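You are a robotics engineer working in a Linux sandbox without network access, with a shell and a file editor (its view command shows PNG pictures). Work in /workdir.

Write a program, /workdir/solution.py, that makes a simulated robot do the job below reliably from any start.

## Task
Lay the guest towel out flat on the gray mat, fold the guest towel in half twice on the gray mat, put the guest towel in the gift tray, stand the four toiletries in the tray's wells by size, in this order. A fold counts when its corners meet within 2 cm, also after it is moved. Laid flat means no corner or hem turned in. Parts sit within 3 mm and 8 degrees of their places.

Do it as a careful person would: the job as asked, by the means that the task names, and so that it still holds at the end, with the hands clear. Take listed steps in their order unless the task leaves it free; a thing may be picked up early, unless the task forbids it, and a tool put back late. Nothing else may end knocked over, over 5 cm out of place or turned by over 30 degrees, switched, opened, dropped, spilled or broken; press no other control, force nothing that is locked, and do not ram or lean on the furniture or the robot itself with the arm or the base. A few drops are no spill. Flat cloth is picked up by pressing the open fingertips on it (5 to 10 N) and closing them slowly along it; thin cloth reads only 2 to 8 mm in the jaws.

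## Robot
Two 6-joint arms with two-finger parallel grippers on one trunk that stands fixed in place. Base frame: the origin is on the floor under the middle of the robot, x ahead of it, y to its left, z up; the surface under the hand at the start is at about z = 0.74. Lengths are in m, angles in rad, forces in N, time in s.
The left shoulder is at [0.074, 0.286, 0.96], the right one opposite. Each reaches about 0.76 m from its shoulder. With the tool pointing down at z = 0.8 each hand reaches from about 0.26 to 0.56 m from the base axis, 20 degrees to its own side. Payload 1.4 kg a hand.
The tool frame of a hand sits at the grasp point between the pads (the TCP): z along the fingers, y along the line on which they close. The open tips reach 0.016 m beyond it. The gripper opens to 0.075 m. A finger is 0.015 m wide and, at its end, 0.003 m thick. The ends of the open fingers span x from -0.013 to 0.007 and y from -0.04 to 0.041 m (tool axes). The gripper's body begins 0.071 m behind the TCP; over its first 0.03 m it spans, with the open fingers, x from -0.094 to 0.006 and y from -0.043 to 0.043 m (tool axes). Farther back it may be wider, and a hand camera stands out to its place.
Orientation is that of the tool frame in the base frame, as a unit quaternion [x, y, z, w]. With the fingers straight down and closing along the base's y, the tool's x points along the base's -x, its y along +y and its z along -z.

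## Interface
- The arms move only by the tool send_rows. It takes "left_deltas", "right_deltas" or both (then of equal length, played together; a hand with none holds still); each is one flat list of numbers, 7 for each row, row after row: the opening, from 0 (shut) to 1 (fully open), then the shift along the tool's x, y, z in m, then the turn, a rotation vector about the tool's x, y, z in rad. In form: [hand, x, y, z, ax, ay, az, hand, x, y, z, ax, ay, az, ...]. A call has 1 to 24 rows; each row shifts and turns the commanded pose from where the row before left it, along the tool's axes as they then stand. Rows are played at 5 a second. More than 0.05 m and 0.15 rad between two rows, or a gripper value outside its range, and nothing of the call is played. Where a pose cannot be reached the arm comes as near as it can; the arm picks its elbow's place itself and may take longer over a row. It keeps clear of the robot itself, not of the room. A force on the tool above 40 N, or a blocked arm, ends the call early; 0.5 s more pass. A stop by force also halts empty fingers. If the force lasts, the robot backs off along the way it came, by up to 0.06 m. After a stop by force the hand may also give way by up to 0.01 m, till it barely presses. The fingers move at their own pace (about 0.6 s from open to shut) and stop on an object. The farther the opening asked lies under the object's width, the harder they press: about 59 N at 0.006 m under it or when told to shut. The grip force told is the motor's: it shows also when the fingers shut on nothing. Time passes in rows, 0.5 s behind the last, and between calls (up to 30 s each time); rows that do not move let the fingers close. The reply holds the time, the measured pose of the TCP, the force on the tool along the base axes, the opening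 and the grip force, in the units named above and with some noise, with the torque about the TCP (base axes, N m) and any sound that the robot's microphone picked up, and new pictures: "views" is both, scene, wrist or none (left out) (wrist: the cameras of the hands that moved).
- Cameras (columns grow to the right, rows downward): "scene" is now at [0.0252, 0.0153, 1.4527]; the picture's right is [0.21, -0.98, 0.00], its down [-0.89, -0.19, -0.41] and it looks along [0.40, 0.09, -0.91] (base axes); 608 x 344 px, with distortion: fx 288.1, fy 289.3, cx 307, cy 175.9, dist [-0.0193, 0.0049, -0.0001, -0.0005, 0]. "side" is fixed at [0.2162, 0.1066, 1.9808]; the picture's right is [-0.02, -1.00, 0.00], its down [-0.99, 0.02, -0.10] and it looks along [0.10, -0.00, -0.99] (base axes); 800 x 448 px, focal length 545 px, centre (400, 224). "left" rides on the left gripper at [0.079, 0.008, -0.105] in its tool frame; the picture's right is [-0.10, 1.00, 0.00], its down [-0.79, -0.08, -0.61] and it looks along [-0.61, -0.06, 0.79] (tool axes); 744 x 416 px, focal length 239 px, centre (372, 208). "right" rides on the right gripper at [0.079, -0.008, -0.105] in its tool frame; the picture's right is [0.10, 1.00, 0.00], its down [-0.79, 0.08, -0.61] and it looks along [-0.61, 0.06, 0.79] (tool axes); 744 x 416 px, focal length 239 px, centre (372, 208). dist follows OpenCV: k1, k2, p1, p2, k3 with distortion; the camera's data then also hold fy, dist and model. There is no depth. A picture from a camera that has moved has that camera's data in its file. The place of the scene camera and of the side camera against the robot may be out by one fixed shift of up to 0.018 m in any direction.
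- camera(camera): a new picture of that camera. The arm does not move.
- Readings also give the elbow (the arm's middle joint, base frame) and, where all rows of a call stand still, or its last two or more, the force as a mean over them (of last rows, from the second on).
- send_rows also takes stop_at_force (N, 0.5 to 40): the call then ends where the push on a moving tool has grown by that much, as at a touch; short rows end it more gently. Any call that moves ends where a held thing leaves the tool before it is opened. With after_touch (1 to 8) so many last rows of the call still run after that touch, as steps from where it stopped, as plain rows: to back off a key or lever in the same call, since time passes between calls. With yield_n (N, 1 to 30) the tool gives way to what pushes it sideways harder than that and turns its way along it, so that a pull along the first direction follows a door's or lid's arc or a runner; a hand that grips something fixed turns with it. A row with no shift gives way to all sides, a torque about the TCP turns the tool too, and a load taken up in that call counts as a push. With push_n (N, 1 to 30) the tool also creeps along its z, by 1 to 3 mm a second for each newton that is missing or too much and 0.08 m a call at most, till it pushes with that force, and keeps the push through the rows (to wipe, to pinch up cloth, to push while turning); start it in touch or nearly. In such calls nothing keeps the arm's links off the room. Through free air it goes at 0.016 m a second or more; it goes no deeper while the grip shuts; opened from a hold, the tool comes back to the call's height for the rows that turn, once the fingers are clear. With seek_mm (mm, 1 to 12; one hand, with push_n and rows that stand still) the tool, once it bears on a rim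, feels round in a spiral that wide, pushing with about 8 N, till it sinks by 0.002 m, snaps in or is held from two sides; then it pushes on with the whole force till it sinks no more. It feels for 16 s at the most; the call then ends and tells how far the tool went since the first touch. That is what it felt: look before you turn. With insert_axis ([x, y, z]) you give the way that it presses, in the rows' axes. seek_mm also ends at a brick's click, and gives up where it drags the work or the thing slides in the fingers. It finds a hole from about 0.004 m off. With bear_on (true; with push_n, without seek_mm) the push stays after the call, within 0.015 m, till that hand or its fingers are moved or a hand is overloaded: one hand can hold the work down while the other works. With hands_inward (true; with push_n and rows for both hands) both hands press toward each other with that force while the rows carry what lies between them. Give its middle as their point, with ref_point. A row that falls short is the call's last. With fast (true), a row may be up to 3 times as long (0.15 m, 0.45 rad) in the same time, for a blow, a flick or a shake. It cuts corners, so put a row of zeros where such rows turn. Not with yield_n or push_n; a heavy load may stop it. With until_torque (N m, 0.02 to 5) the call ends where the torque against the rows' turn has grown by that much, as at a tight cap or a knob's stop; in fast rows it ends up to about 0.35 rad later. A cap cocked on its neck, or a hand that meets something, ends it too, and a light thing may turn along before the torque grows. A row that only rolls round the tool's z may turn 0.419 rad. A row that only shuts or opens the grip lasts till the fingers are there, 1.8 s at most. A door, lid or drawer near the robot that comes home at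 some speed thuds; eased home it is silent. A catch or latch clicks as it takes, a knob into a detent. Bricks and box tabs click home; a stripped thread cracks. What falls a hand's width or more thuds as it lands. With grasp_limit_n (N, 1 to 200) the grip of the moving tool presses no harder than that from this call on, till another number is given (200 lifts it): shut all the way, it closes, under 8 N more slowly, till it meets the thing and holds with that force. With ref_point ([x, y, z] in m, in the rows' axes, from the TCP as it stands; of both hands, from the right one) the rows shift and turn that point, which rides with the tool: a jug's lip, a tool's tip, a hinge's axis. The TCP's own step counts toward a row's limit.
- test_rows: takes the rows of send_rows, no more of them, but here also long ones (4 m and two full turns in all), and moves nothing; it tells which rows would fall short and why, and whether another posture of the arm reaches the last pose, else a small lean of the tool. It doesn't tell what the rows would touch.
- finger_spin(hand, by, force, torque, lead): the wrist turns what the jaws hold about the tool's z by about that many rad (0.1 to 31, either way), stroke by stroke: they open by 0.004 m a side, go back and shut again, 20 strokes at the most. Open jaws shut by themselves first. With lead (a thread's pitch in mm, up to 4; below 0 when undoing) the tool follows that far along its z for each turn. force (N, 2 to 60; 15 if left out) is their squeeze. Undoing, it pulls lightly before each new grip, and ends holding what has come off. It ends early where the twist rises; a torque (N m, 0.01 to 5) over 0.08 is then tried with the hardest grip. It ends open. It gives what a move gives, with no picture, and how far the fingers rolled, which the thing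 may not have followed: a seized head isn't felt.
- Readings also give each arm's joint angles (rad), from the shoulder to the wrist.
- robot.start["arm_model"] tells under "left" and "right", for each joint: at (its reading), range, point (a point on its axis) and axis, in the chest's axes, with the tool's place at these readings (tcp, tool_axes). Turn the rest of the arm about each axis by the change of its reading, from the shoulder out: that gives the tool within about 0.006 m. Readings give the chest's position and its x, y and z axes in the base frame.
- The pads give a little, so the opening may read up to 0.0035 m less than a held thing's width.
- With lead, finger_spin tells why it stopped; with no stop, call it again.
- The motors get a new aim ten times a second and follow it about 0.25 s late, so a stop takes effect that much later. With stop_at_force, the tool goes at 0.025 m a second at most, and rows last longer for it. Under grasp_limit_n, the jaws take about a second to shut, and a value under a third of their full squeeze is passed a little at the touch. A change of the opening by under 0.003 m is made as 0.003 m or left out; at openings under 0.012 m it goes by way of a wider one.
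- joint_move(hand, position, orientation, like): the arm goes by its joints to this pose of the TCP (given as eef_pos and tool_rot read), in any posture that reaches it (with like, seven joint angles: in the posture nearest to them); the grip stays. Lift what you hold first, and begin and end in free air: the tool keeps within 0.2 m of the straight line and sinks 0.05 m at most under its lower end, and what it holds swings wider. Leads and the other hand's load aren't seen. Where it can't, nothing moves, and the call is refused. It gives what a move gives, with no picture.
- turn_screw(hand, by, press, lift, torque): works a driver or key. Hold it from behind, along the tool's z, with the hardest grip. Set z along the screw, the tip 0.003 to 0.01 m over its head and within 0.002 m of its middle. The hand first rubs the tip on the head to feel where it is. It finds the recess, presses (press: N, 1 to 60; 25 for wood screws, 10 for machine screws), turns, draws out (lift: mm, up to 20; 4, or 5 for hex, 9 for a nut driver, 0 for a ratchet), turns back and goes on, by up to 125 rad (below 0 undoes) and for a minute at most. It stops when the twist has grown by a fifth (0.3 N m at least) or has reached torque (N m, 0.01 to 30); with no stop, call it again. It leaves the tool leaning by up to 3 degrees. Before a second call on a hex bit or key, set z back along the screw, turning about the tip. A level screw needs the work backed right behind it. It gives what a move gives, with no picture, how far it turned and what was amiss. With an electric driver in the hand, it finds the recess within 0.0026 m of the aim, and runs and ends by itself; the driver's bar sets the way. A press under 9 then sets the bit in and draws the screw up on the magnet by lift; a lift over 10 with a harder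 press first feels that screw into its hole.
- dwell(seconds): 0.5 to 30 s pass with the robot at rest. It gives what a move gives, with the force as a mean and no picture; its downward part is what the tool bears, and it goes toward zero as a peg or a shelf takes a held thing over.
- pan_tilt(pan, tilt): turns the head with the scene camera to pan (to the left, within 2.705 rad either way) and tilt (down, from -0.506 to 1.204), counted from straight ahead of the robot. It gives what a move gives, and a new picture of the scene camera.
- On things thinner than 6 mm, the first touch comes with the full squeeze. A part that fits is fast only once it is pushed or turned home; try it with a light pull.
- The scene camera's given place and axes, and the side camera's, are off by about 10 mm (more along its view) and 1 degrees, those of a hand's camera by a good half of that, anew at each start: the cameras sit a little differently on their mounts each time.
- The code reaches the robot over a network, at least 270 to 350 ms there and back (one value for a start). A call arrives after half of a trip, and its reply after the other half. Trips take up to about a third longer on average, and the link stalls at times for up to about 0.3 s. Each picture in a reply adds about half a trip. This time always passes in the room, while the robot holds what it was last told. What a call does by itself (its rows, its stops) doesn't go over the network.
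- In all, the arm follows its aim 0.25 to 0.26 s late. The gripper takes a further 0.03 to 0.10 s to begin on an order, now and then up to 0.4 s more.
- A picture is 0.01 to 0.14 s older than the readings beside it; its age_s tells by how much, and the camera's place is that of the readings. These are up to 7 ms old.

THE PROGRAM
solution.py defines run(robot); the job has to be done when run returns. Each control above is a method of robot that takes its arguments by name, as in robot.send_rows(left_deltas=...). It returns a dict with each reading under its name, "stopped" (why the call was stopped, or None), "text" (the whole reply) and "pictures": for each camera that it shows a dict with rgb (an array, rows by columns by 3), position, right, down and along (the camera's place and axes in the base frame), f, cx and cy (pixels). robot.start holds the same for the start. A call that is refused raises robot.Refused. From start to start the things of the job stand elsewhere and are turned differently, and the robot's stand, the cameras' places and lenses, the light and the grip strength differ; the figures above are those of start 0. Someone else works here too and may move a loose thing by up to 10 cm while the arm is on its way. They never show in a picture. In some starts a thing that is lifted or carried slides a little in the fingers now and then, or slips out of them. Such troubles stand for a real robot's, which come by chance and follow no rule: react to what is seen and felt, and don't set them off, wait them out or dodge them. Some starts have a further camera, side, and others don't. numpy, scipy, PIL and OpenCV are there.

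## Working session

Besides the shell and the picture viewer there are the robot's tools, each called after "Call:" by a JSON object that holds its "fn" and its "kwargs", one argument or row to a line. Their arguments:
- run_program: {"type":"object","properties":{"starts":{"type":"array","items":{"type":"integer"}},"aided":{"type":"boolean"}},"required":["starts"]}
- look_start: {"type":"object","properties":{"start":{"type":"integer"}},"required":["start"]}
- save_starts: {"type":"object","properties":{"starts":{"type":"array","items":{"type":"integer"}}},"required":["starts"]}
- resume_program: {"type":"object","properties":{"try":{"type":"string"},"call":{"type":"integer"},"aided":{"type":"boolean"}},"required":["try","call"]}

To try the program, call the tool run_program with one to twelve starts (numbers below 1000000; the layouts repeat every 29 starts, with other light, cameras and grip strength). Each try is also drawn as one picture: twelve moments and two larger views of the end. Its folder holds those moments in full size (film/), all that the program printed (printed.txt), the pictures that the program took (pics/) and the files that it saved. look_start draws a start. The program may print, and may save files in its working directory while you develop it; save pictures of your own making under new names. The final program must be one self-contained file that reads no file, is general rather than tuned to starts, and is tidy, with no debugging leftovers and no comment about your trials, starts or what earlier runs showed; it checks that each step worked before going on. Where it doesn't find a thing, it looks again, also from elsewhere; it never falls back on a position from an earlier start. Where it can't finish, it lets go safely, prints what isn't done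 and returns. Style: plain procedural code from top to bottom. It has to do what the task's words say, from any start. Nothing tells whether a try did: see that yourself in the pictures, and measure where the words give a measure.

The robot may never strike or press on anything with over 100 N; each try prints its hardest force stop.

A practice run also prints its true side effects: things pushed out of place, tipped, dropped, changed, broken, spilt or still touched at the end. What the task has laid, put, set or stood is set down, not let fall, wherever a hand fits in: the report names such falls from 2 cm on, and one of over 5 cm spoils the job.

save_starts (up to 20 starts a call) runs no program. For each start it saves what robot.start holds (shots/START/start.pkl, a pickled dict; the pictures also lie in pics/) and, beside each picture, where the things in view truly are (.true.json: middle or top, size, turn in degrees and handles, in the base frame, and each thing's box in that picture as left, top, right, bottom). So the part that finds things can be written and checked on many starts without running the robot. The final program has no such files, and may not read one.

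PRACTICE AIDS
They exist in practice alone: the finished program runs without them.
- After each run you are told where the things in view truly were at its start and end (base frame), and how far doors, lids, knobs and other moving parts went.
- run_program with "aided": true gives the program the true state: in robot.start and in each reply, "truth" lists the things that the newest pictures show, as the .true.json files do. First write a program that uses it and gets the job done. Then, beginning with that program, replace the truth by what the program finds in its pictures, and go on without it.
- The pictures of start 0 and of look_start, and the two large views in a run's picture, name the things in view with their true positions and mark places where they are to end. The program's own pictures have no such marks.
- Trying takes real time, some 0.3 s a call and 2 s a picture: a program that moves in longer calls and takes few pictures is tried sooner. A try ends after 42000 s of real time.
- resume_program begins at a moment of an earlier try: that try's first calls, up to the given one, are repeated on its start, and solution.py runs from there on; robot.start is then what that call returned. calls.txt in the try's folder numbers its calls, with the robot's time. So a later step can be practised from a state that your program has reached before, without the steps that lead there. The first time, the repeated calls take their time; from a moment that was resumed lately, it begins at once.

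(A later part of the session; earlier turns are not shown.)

```bash
cd /workdir && cat src/a_base.py src/b_move.py src/f_hand.py
```

```text
import re

import numpy as np
import cv2
from scipy import ndimage
from scipy.spatial import cKDTree
from scipy.spatial.transform import Rotation

HANDS = ("left", "right")
SIDE = {"left": 1.0, "right": -1.0}
UP = np.array([0.0, 0.0, 1.0])
JAW = 0.075
TIP = 0.016
TABLE = 0.74

state = {}


def unit(v):
    v = np.asarray(v, float)
    return v / np.maximum(np.linalg.norm(v, axis=-1, keepdims=True), 1e-12)


def length(v):
    return np.linalg.norm(v, axis=-1)


def turn(vector):
    return cv2.Rodrigues(np.asarray(vector, float))[0]


def turn_vector(matrix):
    return Rotation.from_matrix(matrix).as_rotvec()


def wrap(angle, period=2 * np.pi):
    return (angle + period / 2) % period - period / 2


def heading(v):
    return float(np.arctan2(v[1], v[0]))


def ray(angle):
    return np.stack([np.cos(angle), np.sin(angle)], -1)


def left_of(v):
    return np.asarray(v)[..., 1::-1] * [-1, 1]


def at(xy, z):
    xy = np.asarray(xy, float)[..., :2]
    return np.concatenate([xy, np.zeros_like(xy[..., :1]) + np.asarray(z)[..., None]], -1)


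# ---------------------------------------------------------------- the arms

LOW = np.array([-2.58, -1.535, 0.035, -1.535, 0.035, -2.059])
HIGH = np.array([3.02, 2.059, 3.054, 1.535, 3.106, 2.059])
UPPER_ARM, FOREARM, CROOK = 0.264, np.hypot(0.245, 0.06), np.arctan2(0.06, 0.245)
WRIST = np.array([-0.044, 0.0, -0.1664])


def arm_base(hand):
    return np.array([0.06, 0.3 * SIDE[hand]])


def bearing(hand, p):
    return heading(np.asarray(p)[:2] - arm_base(hand))


def tool_axes(yaw, tilt=0.0, toward=0.0):
    """Fingers down, turned by yaw, then leaned so that they point toward a heading."""
    lean = turn(np.array([np.sin(toward), -np.cos(toward), 0.0]) * tilt)
    return lean @ turn(UP * yaw) @ np.diag([-1.0, 1.0, -1.0])


def joint_angles(hand, p, R):
    """Joint angles for tool poses (any leading shape), and the arm's spare length."""
    wrist = p + R @ WRIST
    d = wrist[..., :2] - arm_base(hand)
    azimuth = np.arctan2(d[..., 1], d[..., 0])
    out = at(ray(azimuth), 0.0)
    across = at(left_of(out), 0.0)
    z = R[..., 2]
    pitch = np.arctan2((z * out).sum(-1), z[..., 2]) % (2 * np.pi)
    hinge = out * np.cos(pitch)[..., None] - UP * np.sin(pitch)[..., None]
    swing = np.arcsin(np.clip((z * across).sum(-1), -1, 1))
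    roll = np.arctan2(-(hinge * R[..., 1]).sum(-1), (hinge * R[..., 0]).sum(-1))
    r = length(d) - 0.02 - 0.074 * np.sin(pitch)
    h = wrist[..., 2] - 0.96 - 0.074 * np.cos(pitch)
    span = np.hypot(r, h)
    bend = np.arccos(np.clip((span ** 2 - UPPER_ARM ** 2 - FOREARM ** 2) / (2 * UPPER_ARM * FOREARM), -1, 1))
    shoulder = np.arctan2(r, h) - np.arctan2(FOREARM * np.sin(bend), UPPER_ARM + FOREARM * np.cos(bend))
    elbow = bend + CROOK
    s = SIDE[hand]
    q = np.stack([-s * azimuth, shoulder, elbow, pitch - shoulder - elbow, np.pi / 2 + s * swing, -s * roll], -1)
    return q, UPPER_ARM + FOREARM - span


def reach_margin(hand, p, R):
    """How far inside its limits the arm is at these poses, in rad; below zero is out of reach."""
    q, spare = joint_angles(hand, p - state["error"][hand][7:10], R)
    q -= state["error"][hand][:6] * [-SIDE[hand], 1, 1, 1, -SIDE[hand], -SIDE[hand]]
    return np.minimum(np.minimum(q - LOW, HIGH - q).min(-1), spare * 10)


def joint_lines(hand, p, R):
    """Each joint's axis, a point on it, and the lever at which the hand's weight bends it."""
    q = joint_angles(hand, p, R)[0]
    out = at(ray(-SIDE[hand] * q[0]), 0.0)
    across = at(left_of(out), 0.0)
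    pitches = np.array([np.pi / 2, q[1], q[1] + q[2] - CROOK, q[1:4].sum(), q[1:4].sum() + np.pi / 2])
    links = np.outer(np.sin(pitches), out) + np.outer(np.cos(pitches), UP)
    points = at(arm_base(hand), 0.96) + np.cumsum(links * [[0.02], [UPPER_ARM], [FOREARM], [0.074], [0]], 0)
    points = np.vstack([at(arm_base(hand), 0.96), points])
    levers = (points[5] + 0.05 * R[:, 2] - points) @ out * [0, 1, 1, 1, 0, 0]
    return [UP, across, across, across, links[4], R[:, 2]], points, levers


def true_pose(hand, p, R, error=None, lines=None):
    """Where the tool really is at a reading; error holds six joint offsets, a sag and a shift."""
    error = state["error"][hand] if error is None else error
    axes, points, levers = lines or joint_lines(hand, p, R)
    for k in range(5, -1, -1):
        bent = turn(axes[k] * (error[k] + error[6] * levers[k]))
        p, R = points[k] + bent @ (p - points[k]), bent @ R
    return p + error[7:10], R


def reading_for(hand, p, R):
    """The reading at which the tool really is at this pose."""
    read_p, read_R = p, R
    for _ in range(4):
        got_p, got_R = true_pose(hand, read_p, read_R)
        read_p, read_R = read_p + p - got_p, turn(turn_vector(R @ got_R.T)) @ read_R
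    return read_p, read_R


# ---------------------------------------------------------------- moving

def reading(hand, reply=None):
    reply = reply or state["reply"]
    return np.array(reply[hand + "_eef_pos"]), Rotation.from_quat(reply[hand + "_tool_rot"]).as_matrix()


def measured(hand):
    return true_pose(hand, *reading(hand))


def fingertip(hand):
    p, R = measured(hand)
    return p + R[:, 2] * TIP


def grip_width(hand):
    return state["reply"][hand + "_grip_width"]


def begin(robot):
    state.clear()
    state.update(robot=robot, reply=robot.start, head=np.zeros(6), cast={}, solids={}, things={})
    state["error"] = {h: np.zeros(13) for h in HANDS}
    state["mount"] = {h: np.zeros(3) for h in HANDS}
    state["sent"] = {h: reading(h) for h in HANDS}
    state["aim"] = {h: reading(h) for h in HANDS}
    state["jaw"] = {h: min(grip_width(h), JAW) for h in HANDS}


def step(p=None, R=None, jaw=None, rows=1):
    """One leg of a path; what is left out stays as it was."""
    return p, R, jaw, rows


def move(paths, speed=0.045, views=None, **options):
    """Play paths of equally many legs, one for each hand that moves; speed is in m a row.

    Returns whether they were played to their end."""
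    fast = speed > 0.045
    spin = 0.33 if fast else 0.125
    poses = {h: [(*state["aim"][h], state["jaw"][h])] for h in paths}
    for legs in zip(*paths.values()):
        ends, count = {}, 1
        for hand, (p, R, jaw, rows) in zip(paths, legs):
            p0, R0, jaw0 = poses[hand][-1]
            shift = np.zeros(3) if p is None else np.asarray(p, float) - p0
            twist = np.zeros(3) if R is None else turn_vector(R0.T @ R)
            ends[hand] = shift, twist, 0.0 if jaw is None else jaw - jaw0
            count = max(count, rows, int(np.ceil(max(length(shift) / speed, length(twist) / spin) - 1e-6)))
        for hand, (shift, twist, widen) in ends.items():
            p0, R0, jaw0 = poses[hand][-1]
            poses[hand] += [(p0 + shift * t, R0 @ turn(twist * t), jaw0 + widen * t)
                            for t in np.arange(1, count + 1) / count]
    total, first, misses = len(next(iter(poses.values()))) - 1, 0, 0
    while first < total:
        last = min(first + 24, total)
        call, sent = dict(options), {}
        for hand, track in poses.items():
            rows, sent[hand] = [], [state["sent"][hand]]
            for before, (p, R, jaw) in zip(track[first:last], track[first + 1:last + 1]):
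                p0, R0 = sent[hand][-1]
                still = length(p - before[0]) < 1e-9 and np.abs(R - before[1]).max() < 1e-9
                p1, R1 = (p0, R0) if still else reading_for(hand, p, R)
                shift, twist = R0.T @ (p1 - p0), turn_vector(R0.T @ R1) * (not still)
                scale = 1 / max(1, length(shift) / (0.149 if fast else 0.0495), length(twist) / (0.44 if fast else 0.148))
                rows += [np.clip(jaw / JAW, 0, 1), *shift * scale, *twist * scale]
                sent[hand].append((p0 + R0 @ shift * scale, R0 @ turn(twist * scale)))
            call[hand + "_deltas"] = [float(v) for v in rows]
        if fast:
            call["fast"] = True
        if views and last == total:
            call["views"] = views
        reply = state["reply"] = state["robot"].send_rows(**call)
        short = {h: int(row) for h, row in re.findall(r"(left|right) hand out of reach.*?row (\d+)", reply["text"])}
        played = min(short.values(), default=last - first)
        for hand, track in poses.items():
            state["sent"][hand] = sent[hand][played]
            state["aim"][hand], state["jaw"][hand] = track[first + played][:2], track[first + played][2]
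            p, R = reading(hand)
            astray = length(p - sent[hand][played][0]) > (0.05 if state["jaw"][hand] == 0 else 0.03)
            if reply["stopped"] or hand in short or "push_n" in options or astray:
                row = np.argmin([length(q - p) + 0.1 * length(turn_vector(R.T @ Q)) - 1e-6 * k
                                 for k, (q, Q) in enumerate(sent[hand])])
                state["sent"][hand] = p, R if hand in short or reply["stopped"] else sent[hand][row][1]
                state["aim"][hand] = true_pose(hand, *state["sent"][hand])
                if reply["stopped"]:
                    state["jaw"][hand] = track[first + max(row, 1)][2]
        first, misses = first + max(played, 1), misses + bool(short)
        if reply["stopped"] or misses > 8:
            return False
    return all(length(state["aim"][h][0] - track[-1][0]) < 0.015 for h, track in poses.items()) or not short


def correct(goals, views=None, gain=1.0):
    """Aim the soft arms past their goals (position and axes) by what they miss.

    Each joint comes to rest from the same side every time, so that its friction repeats."""
    paths = {}
    for hand, (p, R) in goals.items():
        (now_p, now_R), (aim_p, aim_R) = measured(hand), state["aim"][hand]
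        shift, twist = p - now_p, turn_vector(R @ now_R.T)
        aim_p = aim_p + shift * min(gain, 0.04 / max(length(shift), 1e-9))
        aim_R = turn(twist * min(0.8 * gain, 0.15 / max(length(twist), 1e-9))) @ aim_R
        back = true_pose(hand, aim_p, aim_R, np.array([1, -1, -1, 1, -1, 1, 0, 0, 0, 0]) * 0.012)
        paths[hand] = [step(*back, rows=2), step(), step(aim_p, aim_R, rows=2), step(rows=3)]
    return move(paths, views=views)


def settle(goals, within=0.002, tries=2):
    for _ in range(tries):
        off = {h: (p, R) for h, (p, R) in goals.items()
               if length(p - measured(h)[0]) > within or length(turn_vector(R @ measured(h)[1].T)) > 0.025}
        if not off or not correct(off):
            break


# ---------------------------------------------------------------- room for the hands

PLATE_EDGE, PLATE_TOP, PLATE_HALF = 0.16, 0.875, 0.45
SAFE, ROLL = 0.875, 1.95
EASES = np.stack(np.meshgrid([0, 0.12, -0.12, 0.25, -0.25, 0.45, -0.45, 0.7, -0.7], np.arange(-18, 19) * 0.08,
                             np.arange(-18, 19) * 0.08), -1).reshape(-1, 3)


def grip_axes(angles):
    """Tool axes from yaw, cant (the fingers lean along their closing line) and tilt (they lean toward the yaw)."""
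    return Rotation.from_euler("ZXY", np.asarray(angles, float) * [1, 1, -1] + [0, 0, np.pi]).as_matrix()


def grip_angles(R):
    yaw, cant, rest = Rotation.from_matrix(R).as_euler("ZXY")
    return np.array([yaw, cant, wrap(np.pi - rest)])


def box_points(low, high, count):
    grid = np.stack(np.meshgrid(*[np.linspace(a, b, n) for a, b, n in zip(low, high, count)], indexing="ij"), -1)
    return grid[((grid == low) | (grid == high)).any(-1)]


def hand_points(hand, jaw):
    """Points on the fingers, the gripper's body, the camera and the wrist, in the tool frame."""
    along = np.linspace(0.15, 1, 6)[:, None, None]
    base = box_points([-0.06, 0, -0.06], [0.013, 0.024, -0.06], (4, 2, 1))
    tip = np.column_stack([np.interp(base[:, 0], [-0.06, 0.013], [-0.007, 0.007]), base[:, 1] / 8, np.full(len(base), TIP)])
    finger = (tip + along * (base - tip)).reshape(-1, 3) + [0, jaw / 2, 0]
    camera = box_points([-0.012, -0.012, -0.018], [0.018, 0.012, 0.012], (2, 2, 2)) @ turn([0, 0.66, 0])
    camera = np.vstack([camera, np.outer([0.3, 0.6], [-0.09, 0, 0.02])]) + [0.088, 0.009 * SIDE[hand], -0.116]
    ring = at(ray(np.arange(8) * np.pi / 4) * 0.04, 0.0) + WRIST * [1, 1, 0]
    return np.vstack([finger, finger * [1, -1, 1], box_points([-0.1, -0.058, -0.105], [0.012, 0.058, -0.062], (5, 5, 2)),
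                      camera, ring - UP * 0.13, ring - UP * 0.17, ring - UP * 0.21])


def clearance(points, without=()):
    """How far points are from the table, the robot's plate and all that stands on the table."""
    x, z = points[..., 0], points[..., 2]
    gap = np.minimum(z - MAT_TOP, np.maximum(x - PLATE_EDGE, np.maximum(z - PLATE_TOP, np.abs(points[..., 1]) - PLATE_HALF)))
    for name, (pose, half, rounding, top) in state["solids"].items():
        low = z < top + 0.02
        if name not in without and low.any():
            beside = box_distance(in_frame(points[low], pose), half) - rounding
            gap[low] = np.minimum(gap[low], np.maximum(beside, z[low] - top))
    return gap


def shortfall(hand, tips, axes, jaw=0.0, without=()):
    """By how much fingertip poses miss the arm's reach or the room that the hand needs; zero where they don't."""
    places = tips - axes[..., 2] * TIP
    lack = np.maximum(1 - reach_margin(hand, places, axes) / 0.09, 0)
    tried = np.argsort(lack, kind="stable")[:np.clip((lack == 0).sum(), 12, 300)]
    points = hand_points(hand, jaw)
    room = clearance(places[tried, None] + points @ axes[tried].transpose(0, 2, 1), without)
    lack += 20
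    lack[tried] += np.maximum(np.minimum(0.007, (TIP - points[:, 2]) * 0.1) - room, 0).max(-1) / 0.005 - 20
    return np.where(lack < 1e-9, 0.0, lack)


def cheapest(options, cost, lack_of):
    """The cheapest option that lacks nothing, and its cost; failing that, the nearest one, at a cost above 10."""
    best = None, np.inf
    for part in filter(len, np.split(np.argsort(cost), [1, 40, 300, 1200, 4000])):
        lack = lack_of(options[part])
        price = np.where(lack > 0, 10 + lack + 0.1 * cost[part], cost[part])
        if price.min() < best[1]:
            best = options[part[price.argmin()]], price.min()
        if best[1] < 10:
            break
    return best


def eased(hand, tip, wish, jaw=0.0, without=()):
    """The angles nearest to the wished ones that reach and room allow at a fingertip place, and their cost."""
    yaw = bearing(hand, tip) + np.clip(wrap(wish[0] - bearing(hand, tip)), -ROLL, ROLL)
    options = np.array([yaw, wish[1], wish[2]]) + EASES
    cost = length(EASES * [1.2, 0.45, 1]) + 5 * (np.abs(options[:, 1]) > 1.45)
    return cheapest(options, cost, lambda angles: shortfall(hand, tip, grip_axes(angles), jaw, without))


def tip_step(tip, R, jaw=None, rows=1):
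    return step(np.asarray(tip) - R[:, 2] * TIP, R, jaw, rows)


def air_step(hand, tip, wish, jaw=None, rows=1):
    angles = eased(hand, tip, wish, state["jaw"][hand] if jaw is None else jaw)[0]
    return tip_step(tip, grip_axes(angles), jaw, rows)


def aimed_tip(hand):
    p, R = state["aim"][hand]
    return p + R[:, 2] * TIP


def unwound(hand, tip, angles):
    """The angles with the yaw as the wrist has to turn to it."""
    return np.array([bearing(hand, tip) + wrap(angles[0] - bearing(hand, tip)), angles[1], angles[2]])


def aimed_angles(hand):
    return unwound(hand, aimed_tip(hand), grip_angles(state["aim"][hand][1]))


def sweep(hand, start, end, count):
    """Evenly spaced places from one to another that keep round the arm's own base."""
    run = np.linspace(0, 1, count + 1)
    turned, out = (a + (b - a) * run for a, b in zip(*[(bearing(hand, p), length(p[:2] - arm_base(hand))) for p in (start, end)]))
    return at(arm_base(hand) + ray(turned) * out[:, None], start[2] + (end[2] - start[2]) * run)


def way(hand, tip, wish, jaw=None):
    """A path over everything on the table to a fingertip place."""
    start, first, last = aimed_tip(hand), aimed_angles(hand), unwound(hand, tip, wish)
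    near = length(tip[:2] - start[:2]) < 0.04 and abs(last[0] - first[0]) < 0.3
    places = sweep(hand, *(at(p, max(p[2], 0 if near else SAFE)) for p in (start, tip)), 4)
    path = [air_step(hand, place, first + (last - first) * k / 4, jaw if k == 4 else None) for k, place in enumerate(places)]
    return path + [air_step(hand, tip, wish, jaw)]


def travel(goals, jaw=None, views=None):
    """Take hands to their goals (fingertip place and wished angles) by way of a safe height."""
    rest = [step(rows=3 if views else 1)]
    there = move({h: way(h, np.asarray(tip, float), wish, jaw) + rest for h, (tip, wish) in goals.items()}, 0.09, views)
    for hand in goals:
        (p, R), (sent_p, sent_R) = reading(hand), state["sent"][hand]
        if length(p - sent_p) > 0.014 or length(turn_vector(R @ sent_R.T)) > 0.05:
            state["sent"][hand], state["aim"][hand] = (p, R), measured(hand)
    return there


def park(hands):
    """Take hands out of the way and of the head's view: together, and where that fails, one after the other."""
    for group in [hands] + [[hand] for hand in hands] * 2:
        away = [h for h in group if length(state["aim"][h][0] - PARK[h][0]) > 0.03]
        if away:
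            travel({h: (PARK[h][0] - UP * TIP, grip_angles(PARK[h][1])) for h in away}, JAW)


def peek_pose(hand, eye, target):
    """The fingertip place and angles with which a hand's camera shows a target from a place, and their cost."""
    eye = at(eye, max(eye[2], (PLATE_TOP + 0.05) * (eye[0] < PLATE_EDGE + 0.06)))
    angles = np.stack(np.meshgrid(bearing(hand, eye) + np.linspace(-1.9, 1.9, 27), np.linspace(-0.9, 0.9, 7),
                                  np.linspace(-0.6, 1.0, 17)), -1).reshape(-1, 3)
    axes = grip_axes(angles)
    sight = (target - eye) @ axes
    tips = eye - axes @ [0.079, 0.008 * SIDE[hand], -0.105 - TIP]
    ahead, aside = np.arctan2(-sight[:, 0], sight[:, 2]), np.abs(sight[:, 1] / length(sight))
    cost = 8 * np.maximum(np.abs(ahead - 0.5) - 0.28, 0) + 2 * aside ** 2 + 8 * ramp(ahead, 0.3, 0.45) * np.maximum(aside - 0.08, 0)
    cost += np.abs(angles - aimed_angles(hand) * [1, 0, 0]) @ [0.1, 0.5, 0.2]
    cost += 20 * (tips[:, 2] - np.abs(axes[:, 2, 1]) * JAW / 2 < target[2] + 0.028)
    best, price = cheapest(np.arange(len(cost)), cost, lambda k: shortfall(hand, tips[k], axes[k], JAW))
    return (tips[best], angles[best]), price
```

```bash
cd /workdir && cat src/g_towel.py src/e_tray.py
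```

```text
# ---------------------------------------------------------------- seeing the towel

LONG, SHORT, CLOTH_TOP = 0.376, 0.258, 0.745


def cloth(view):
    glare = (view["rgb"][..., 2] > 245) * (view["yellow"] < -0.04)
    return ramp(np.maximum(-view["yellow"], 2.6 * view["red"] * glare), 0.12, 0.22) * (view["red"] > -0.05) * ~view["hidden"]


def outline(view, centre, size, cell, z=CLOTH_TOP):
    """The rim of the largest patch of cloth around a place, anticlockwise, and which of its points are really seen."""
    grid = plan_grid(cell, centre - size, centre + size)
    pixels = project(view, at(grid, z))
    mask = grown(grown(sample(cloth(view), pixels) > 0.5, 1), -1)
    rims = cv2.findContours(mask.astype(np.uint8), cv2.RETR_EXTERNAL, cv2.CHAIN_APPROX_NONE)[0]
    rim = max(rims, key=cv2.contourArea)[:, 0, ::-1] if rims else []
    if len(rim) * cell < 0.08:
        return None, None
    blind = sample(view["hidden"], pixels, 1.0) > 0
    blind[[0, -1]] = blind[:, [0, -1]] = True
    points, shown = grid[rim[:, 0], rim[:, 1]], ~grown(blind, 3)[rim[:, 0], rim[:, 1]]
    run = np.append(0, np.cumsum(length(np.roll(points, -1, 0) - points)))
    even = np.searchsorted(run, np.arange(0, run[-1], 0.002)) % len(points)
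    points, shown = points[even], shown[even]
    return (points, shown) if area(points) > 0 else (points[::-1], shown[::-1])


def area(rim):
    return 0.5 * (left_of(rim) * np.roll(rim, -1, 0)).sum()


def tips(rim, shown):
    """The rim's pointed places: where, their angle, and which way the rim runs on from them and back."""
    span = min(16, len(rim) // 5)
    ahead, behind = unit(np.roll(rim, -span, 0) - rim), unit(np.roll(rim, span, 0) - rim)
    angle = np.arctan2((left_of(ahead) * behind).sum(1), (ahead * behind).sum(1)) % (2 * np.pi)
    sharpest = (angle == ndimage.minimum_filter1d(angle, span, mode="wrap")) & (angle < 2.3) & shown
    found = []
    for k in np.nonzero(sharpest)[0]:
        around = np.roll(rim, span + 2 - k, 0)[:2 * span + 5]
        on, back = unit(around[-3:].mean(0) - around[span + 5:span + 8].mean(0)), unit(around[:3].mean(0) - around[span - 3:span].mean(0))
        nose = around[span - 3:span + 8]
        found.append(dict(at=nose[np.argmin(nose @ (on + back))], angle=angle[k], index=k, on=on, back=back))
    return found


def towel_outline(z=CLOTH_TOP):
    return outline(look("scene"), state["mat"][:2], 0.6, 0.002, z)


def drift(view, rim, spot, size, z=CLOTH_TOP):
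    """How far a hand camera sees the cloth around a spot shifted from this rim; None where they don't match."""
    near, shown = outline(view, spot, size + 0.03, 0.0015, z)
    near = [] if near is None else near[shown & (length(near - spot) < size)]
    if len(near) < 15:
        return None
    tree, shift = cKDTree(np.vstack([rim, (rim + np.roll(rim, 1, 0)) / 2])), np.zeros(2)
    for cell, blur in ((0.003, 0.005), (0.0005, 0.003)):
        shifts = shift + plan_grid(cell, [-6 * cell] * 2, [6.5 * cell] * 2).reshape(-1, 2)
        match = np.exp(-0.5 * (tree.query(near - shifts[:, None])[0] / blur) ** 2).mean(1)
        shift = shifts[np.argmax(match - (length(shifts) / 0.05) ** 2)]
    return shift if match.max() > 0.35 else None


def bow(rim, a, b):
    """How far the rim strays from the straight line between two of its points."""
    first, last = (np.argmin(length(rim - p)) for p in (a, b))
    between = np.roll(rim, -first, 0)[:(last - first) % len(rim) + 1]
    return np.abs((between - a) @ left_of(unit(b - a))).max()


def corners_of(rim):
    """Where the sides of a four-sided rim meet: near left, near right, far right, far left."""
    angle = wrap(np.radians(cv2.minAreaRect(rim.astype(np.float32))[2]), np.pi / 2)
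    corners = []
    for k in np.argmax(rim @ ray(angle + np.pi * np.array([0.75, 1.25, 1.75, 0.25])).T, 0):
        around = np.roll(rim, -k, 0)
        sides = [cv2.fitLine(part.astype(np.float32), cv2.DIST_L2, 0, 1e-4, 1e-4)[:, 0] for part in (around[7:35], around[-34:-6])]
        normals = np.array([left_of(side[:2]) for side in sides])
        square = abs(np.linalg.det(normals)) > 0.7
        corners.append(np.linalg.solve(normals, [n @ side[2:] for n, side in zip(normals, sides)]) if square else rim[k])
    return np.array(corners, float)


def unevenness(rim, shown, size):
    """How far the rim is from a rectangle of this size (ahead, sideways); 1 is the limit."""
    corners = corners_of(rim)
    after = np.roll(corners, -1, 0)
    sides = length(after - corners) - np.tile(size[::-1] - 0.007, 2)
    diagonals = length(corners[:2] - corners[2:]) - length(size - 0.007)
    cut = cKDTree(rim).query(corners)[0]
    bows = [bow(rim, a, b) for a, b in zip(corners, after)]
    return np.array([np.abs(sides).max() / 0.015, np.abs(diagonals).max() / 0.018, cut.max() / 0.0088, max(bows) / 0.016, 2.0 * (~shown).any()])


def corner_near(view, guess, ahead, outward, z):
    """Where a hand camera sees the corner that points ahead and outward, near a guess; None if it doesn't."""
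    rim, shown = outline(view, guess, 0.09, 0.0015, z)
    if rim is None or not shown.any():
        return None
    a, b = ((rim[shown] - guess) @ np.column_stack([ahead, outward])).T
    tip = np.argmax(a + 0.6 * b)
    hem = a[(np.abs(b - b[tip] + 0.025) < 0.017) & (np.abs(a - a[tip]) < 0.012)]
    side = b[(np.abs(a - a[tip] + 0.017) < 0.01) & (np.abs(b - b[tip]) < 0.01)]
    return guess + ahead * np.median(hem) + outward * np.median(side) if min(len(hem), len(side)) > 3 else None


def edge_near(view, guess, ahead, outward, z):
    """Like corner_near, for a corner that is hidden: by the hem that runs up to it."""
    rim, shown = outline(view, guess - outward * 0.04, 0.09, 0.0015, z)
    a, b = ((rim[shown] - guess) @ np.column_stack([ahead, outward])).T if rim is not None else np.zeros((2, 0))
    on = (np.abs(a) < 0.035) & (np.abs(b + 0.047) < 0.035)
    if on.sum() < 12:
        return None
    a, b = a[on], b[on]
    slope = ((a - a.mean()) * (b - b.mean())).sum() / (((b - b.mean()) ** 2).sum() + 0.002)
    return guess + ahead * np.median(a - slope * b)


def packet_pose(rim, expected):
    """The middle and heading of a four-sided rim, the heading nearest to an expected one, and half its length and width."""
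    angle = expected + wrap(np.radians(cv2.minAreaRect(rim.astype(np.float32))[2]) - expected, np.pi / 2)
    low, high = np.percentile(in_frame(rim, np.array([0.0, 0.0, angle])), [2, 98], axis=0)
    return np.append(from_frame((low + high) / 2, np.array([0.0, 0.0, angle])), angle), (high - low) / 2

# ---------------------------------------------------------------- the tray

TRAY_HALF = np.array([0.127, 0.12])
BOARD_HALF = np.array([0.165, 0.135])
WALL, BOARD_TOP, FLOOR, STRIP_TOP, RIM = 0.005, 0.75, 0.7565, 0.769, 0.774
STRIP, WELL_LINE, COMPARTMENT = 0.0507, 0.0862, np.array([-0.036, 0.0])
WELLS = {"pot": (0.0818, 0.026), "vial": (0.0199, 0.0153), "tube": (-0.0381, 0.0193), "balm": (-0.092, 0.0113)}


def tray_edges(pose, seen_from):
    """The tray's outline; its frame's x runs from the towel's compartment to the wells."""
    local = in_frame(seen_from, pose)
    count = 24 if seen_from[2] > 1.2 else 48
    rows = []
    for n in np.array([[1.0, 0, 0], [-1, 0, 0], [0, 1, 0], [0, -1, 0]]):
        t = at(left_of(n), 0.0)
        out, half = np.abs(n[:2]) @ TRAY_HALF, np.abs(t[:2]) @ TRAY_HALF
        beyond = local @ n[:2] - out
        a, b = n * out - t * half, n * out + t * half
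        z = BOARD_TOP + 0.001 if beyond > 0 else RIM
        rows.append(straight_edge(at(a, z), at(b, z), n, TRAY, beyond < 0.03 or count > 24, count))
        rows.append(straight_edge(at(a, RIM), at(b, RIM), n, LIGHT, beyond > 0.012, count))
        a, b = n * (out - WALL) - t * (half - WALL), n * (out - WALL) + t * (half - WALL)
        a[0], b[0] = min(a[0], STRIP), min(b[0], STRIP)
        shown, top = local @ n[:2] < a @ n - 0.03, STRIP_TOP if n[0] > 0 else RIM
        rows.append(straight_edge(at(a, top), at(b, top), -n, LIGHT, shown))
        rows.append(straight_edge(at(a, FLOOR), at(b, FLOOR), n, LIGHT, shown))
    for along, radius in WELLS.values():
        centre = np.array([WELL_LINE, along])
        n = at(ray(heading(centre - local) + np.linspace(-1.1, 1.1, 14)), 0.0)
        slant = length(centre - local) / (seen_from[2] - RIM)
        rows.append(edge(at(centre, STRIP_TOP) + n * radius, at(left_of(n), 0.0), -n, LIGHT, slant > 0.2))
        rows.append(edge(at(centre, FLOOR) + n * radius, at(left_of(n), 0.0), n, LIGHT, 0.2 < slant < 80 * radius)[3:-3])
    rows = np.vstack(rows)
    rows[:, :9] = (rows[:, :9].reshape(-1, 3) @ turn(UP * pose[2]).T).reshape(-1, 9)
    rows[:, :2] += pose[:2]
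    return rows


def tray_solids(pose):
    """The tray as boxes that the hands keep clear of."""
    (u, v), wall = TRAY_HALF, WALL / 2
    boxes = [((0, 0), (u, v), FLOOR), (((u + STRIP) / 2, 0), ((u - STRIP) / 2, v), STRIP_TOP)]
    for sign in (1, -1):
        boxes += [((sign * (u - wall), 0), (wall, v), RIM), ((0, sign * (v - wall)), (u, wall), RIM)]
    return {f"tray {k}": (np.append(from_frame(middle, pose), pose[2]), np.array(half), 0.0, top)
            for k, (middle, half, top) in enumerate(boxes)}


def fit_tray(view, pose, windows=(4, 3, 2), spread=(0.02, 0.02, 0.1)):
    pose, counts = fit_outlines([(lambda x: (view, tray_edges(x, view["p"])), range(3))], pose, spread, windows)
    return pose, counts[0]


def find_tray(view):
    grid = plan_grid(0.006, (0.1, -0.5), (0.85, 0.8))
    brown = sample(view["maps"][TRAY], project(view, at(grid, RIM - 0.005)))
    brown *= box_distance(in_frame(grid, state["mat"]), MAT) < 0.12

    def pattern(local):
        d = box_distance(local, TRAY_HALF)
        return [0.5 * share(d < 0) + 0.5 * share((d < 0) & (d > -0.02)) - share((d > 0) & (d < 0.02))]
    rough, score = best_match([brown], grid, pattern, 0.2, np.radians(np.arange(0, 90, 3)))
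    if score < 0.4:
        return None
    fits = [fit_tray(view, rough + [0, 0, k * np.pi / 2], (6, 4, 3, 2)) for k in range(4)]
    pose, counts = max(fits, key=lambda fit: fit[1][1] / max(fit[1][0], 1))
    return pose if counts[1] > 0.3 * counts[0] else None


def find_board(view, tray):
    """The dark board that tray and toiletries stand on; the robot's plate may hide its near side."""
    grid = plan_grid(0.005, (0.0, -0.5), (0.85, 0.8))
    light = sample(view["light"], project(view, at(grid, BOARD_TOP)))
    off_mat = box_distance(in_frame(grid, state["mat"]), MAT)
    dark = ramp(np.percentile(light[off_mat < 0], 75) - light, 0.3, 0.55) - 0.5
    dark *= (box_distance(in_frame(grid, tray), TRAY_HALF) > 0.012) & (off_mat < 0.02) & (grid[..., 0] > 0.2)

    def pattern(local):
        d = box_distance(local, BOARD_HALF)
        return [share((d < 0) & (d > -0.03)) + share(d < 0) - share((d > 0) & (d < 0.015))]
    pose, score = best_match([dark.astype(np.float32)], grid, pattern, 0.24, state["mat"][2] + np.radians(np.arange(-15, 16, 3)))
    clear = {**view, "hidden": view["maps"][TRAY] > 0.5}
    sight = (lambda x: (clear, rectangle_edges(x, BOARD_HALF, BOARD_TOP, LIGHT, 1, 40)), range(3))
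    return fit_outlines([sight], pose, (0.02, 0.02, 0.05), (6, 4, 3))[0] if score > 0.1 else None
```

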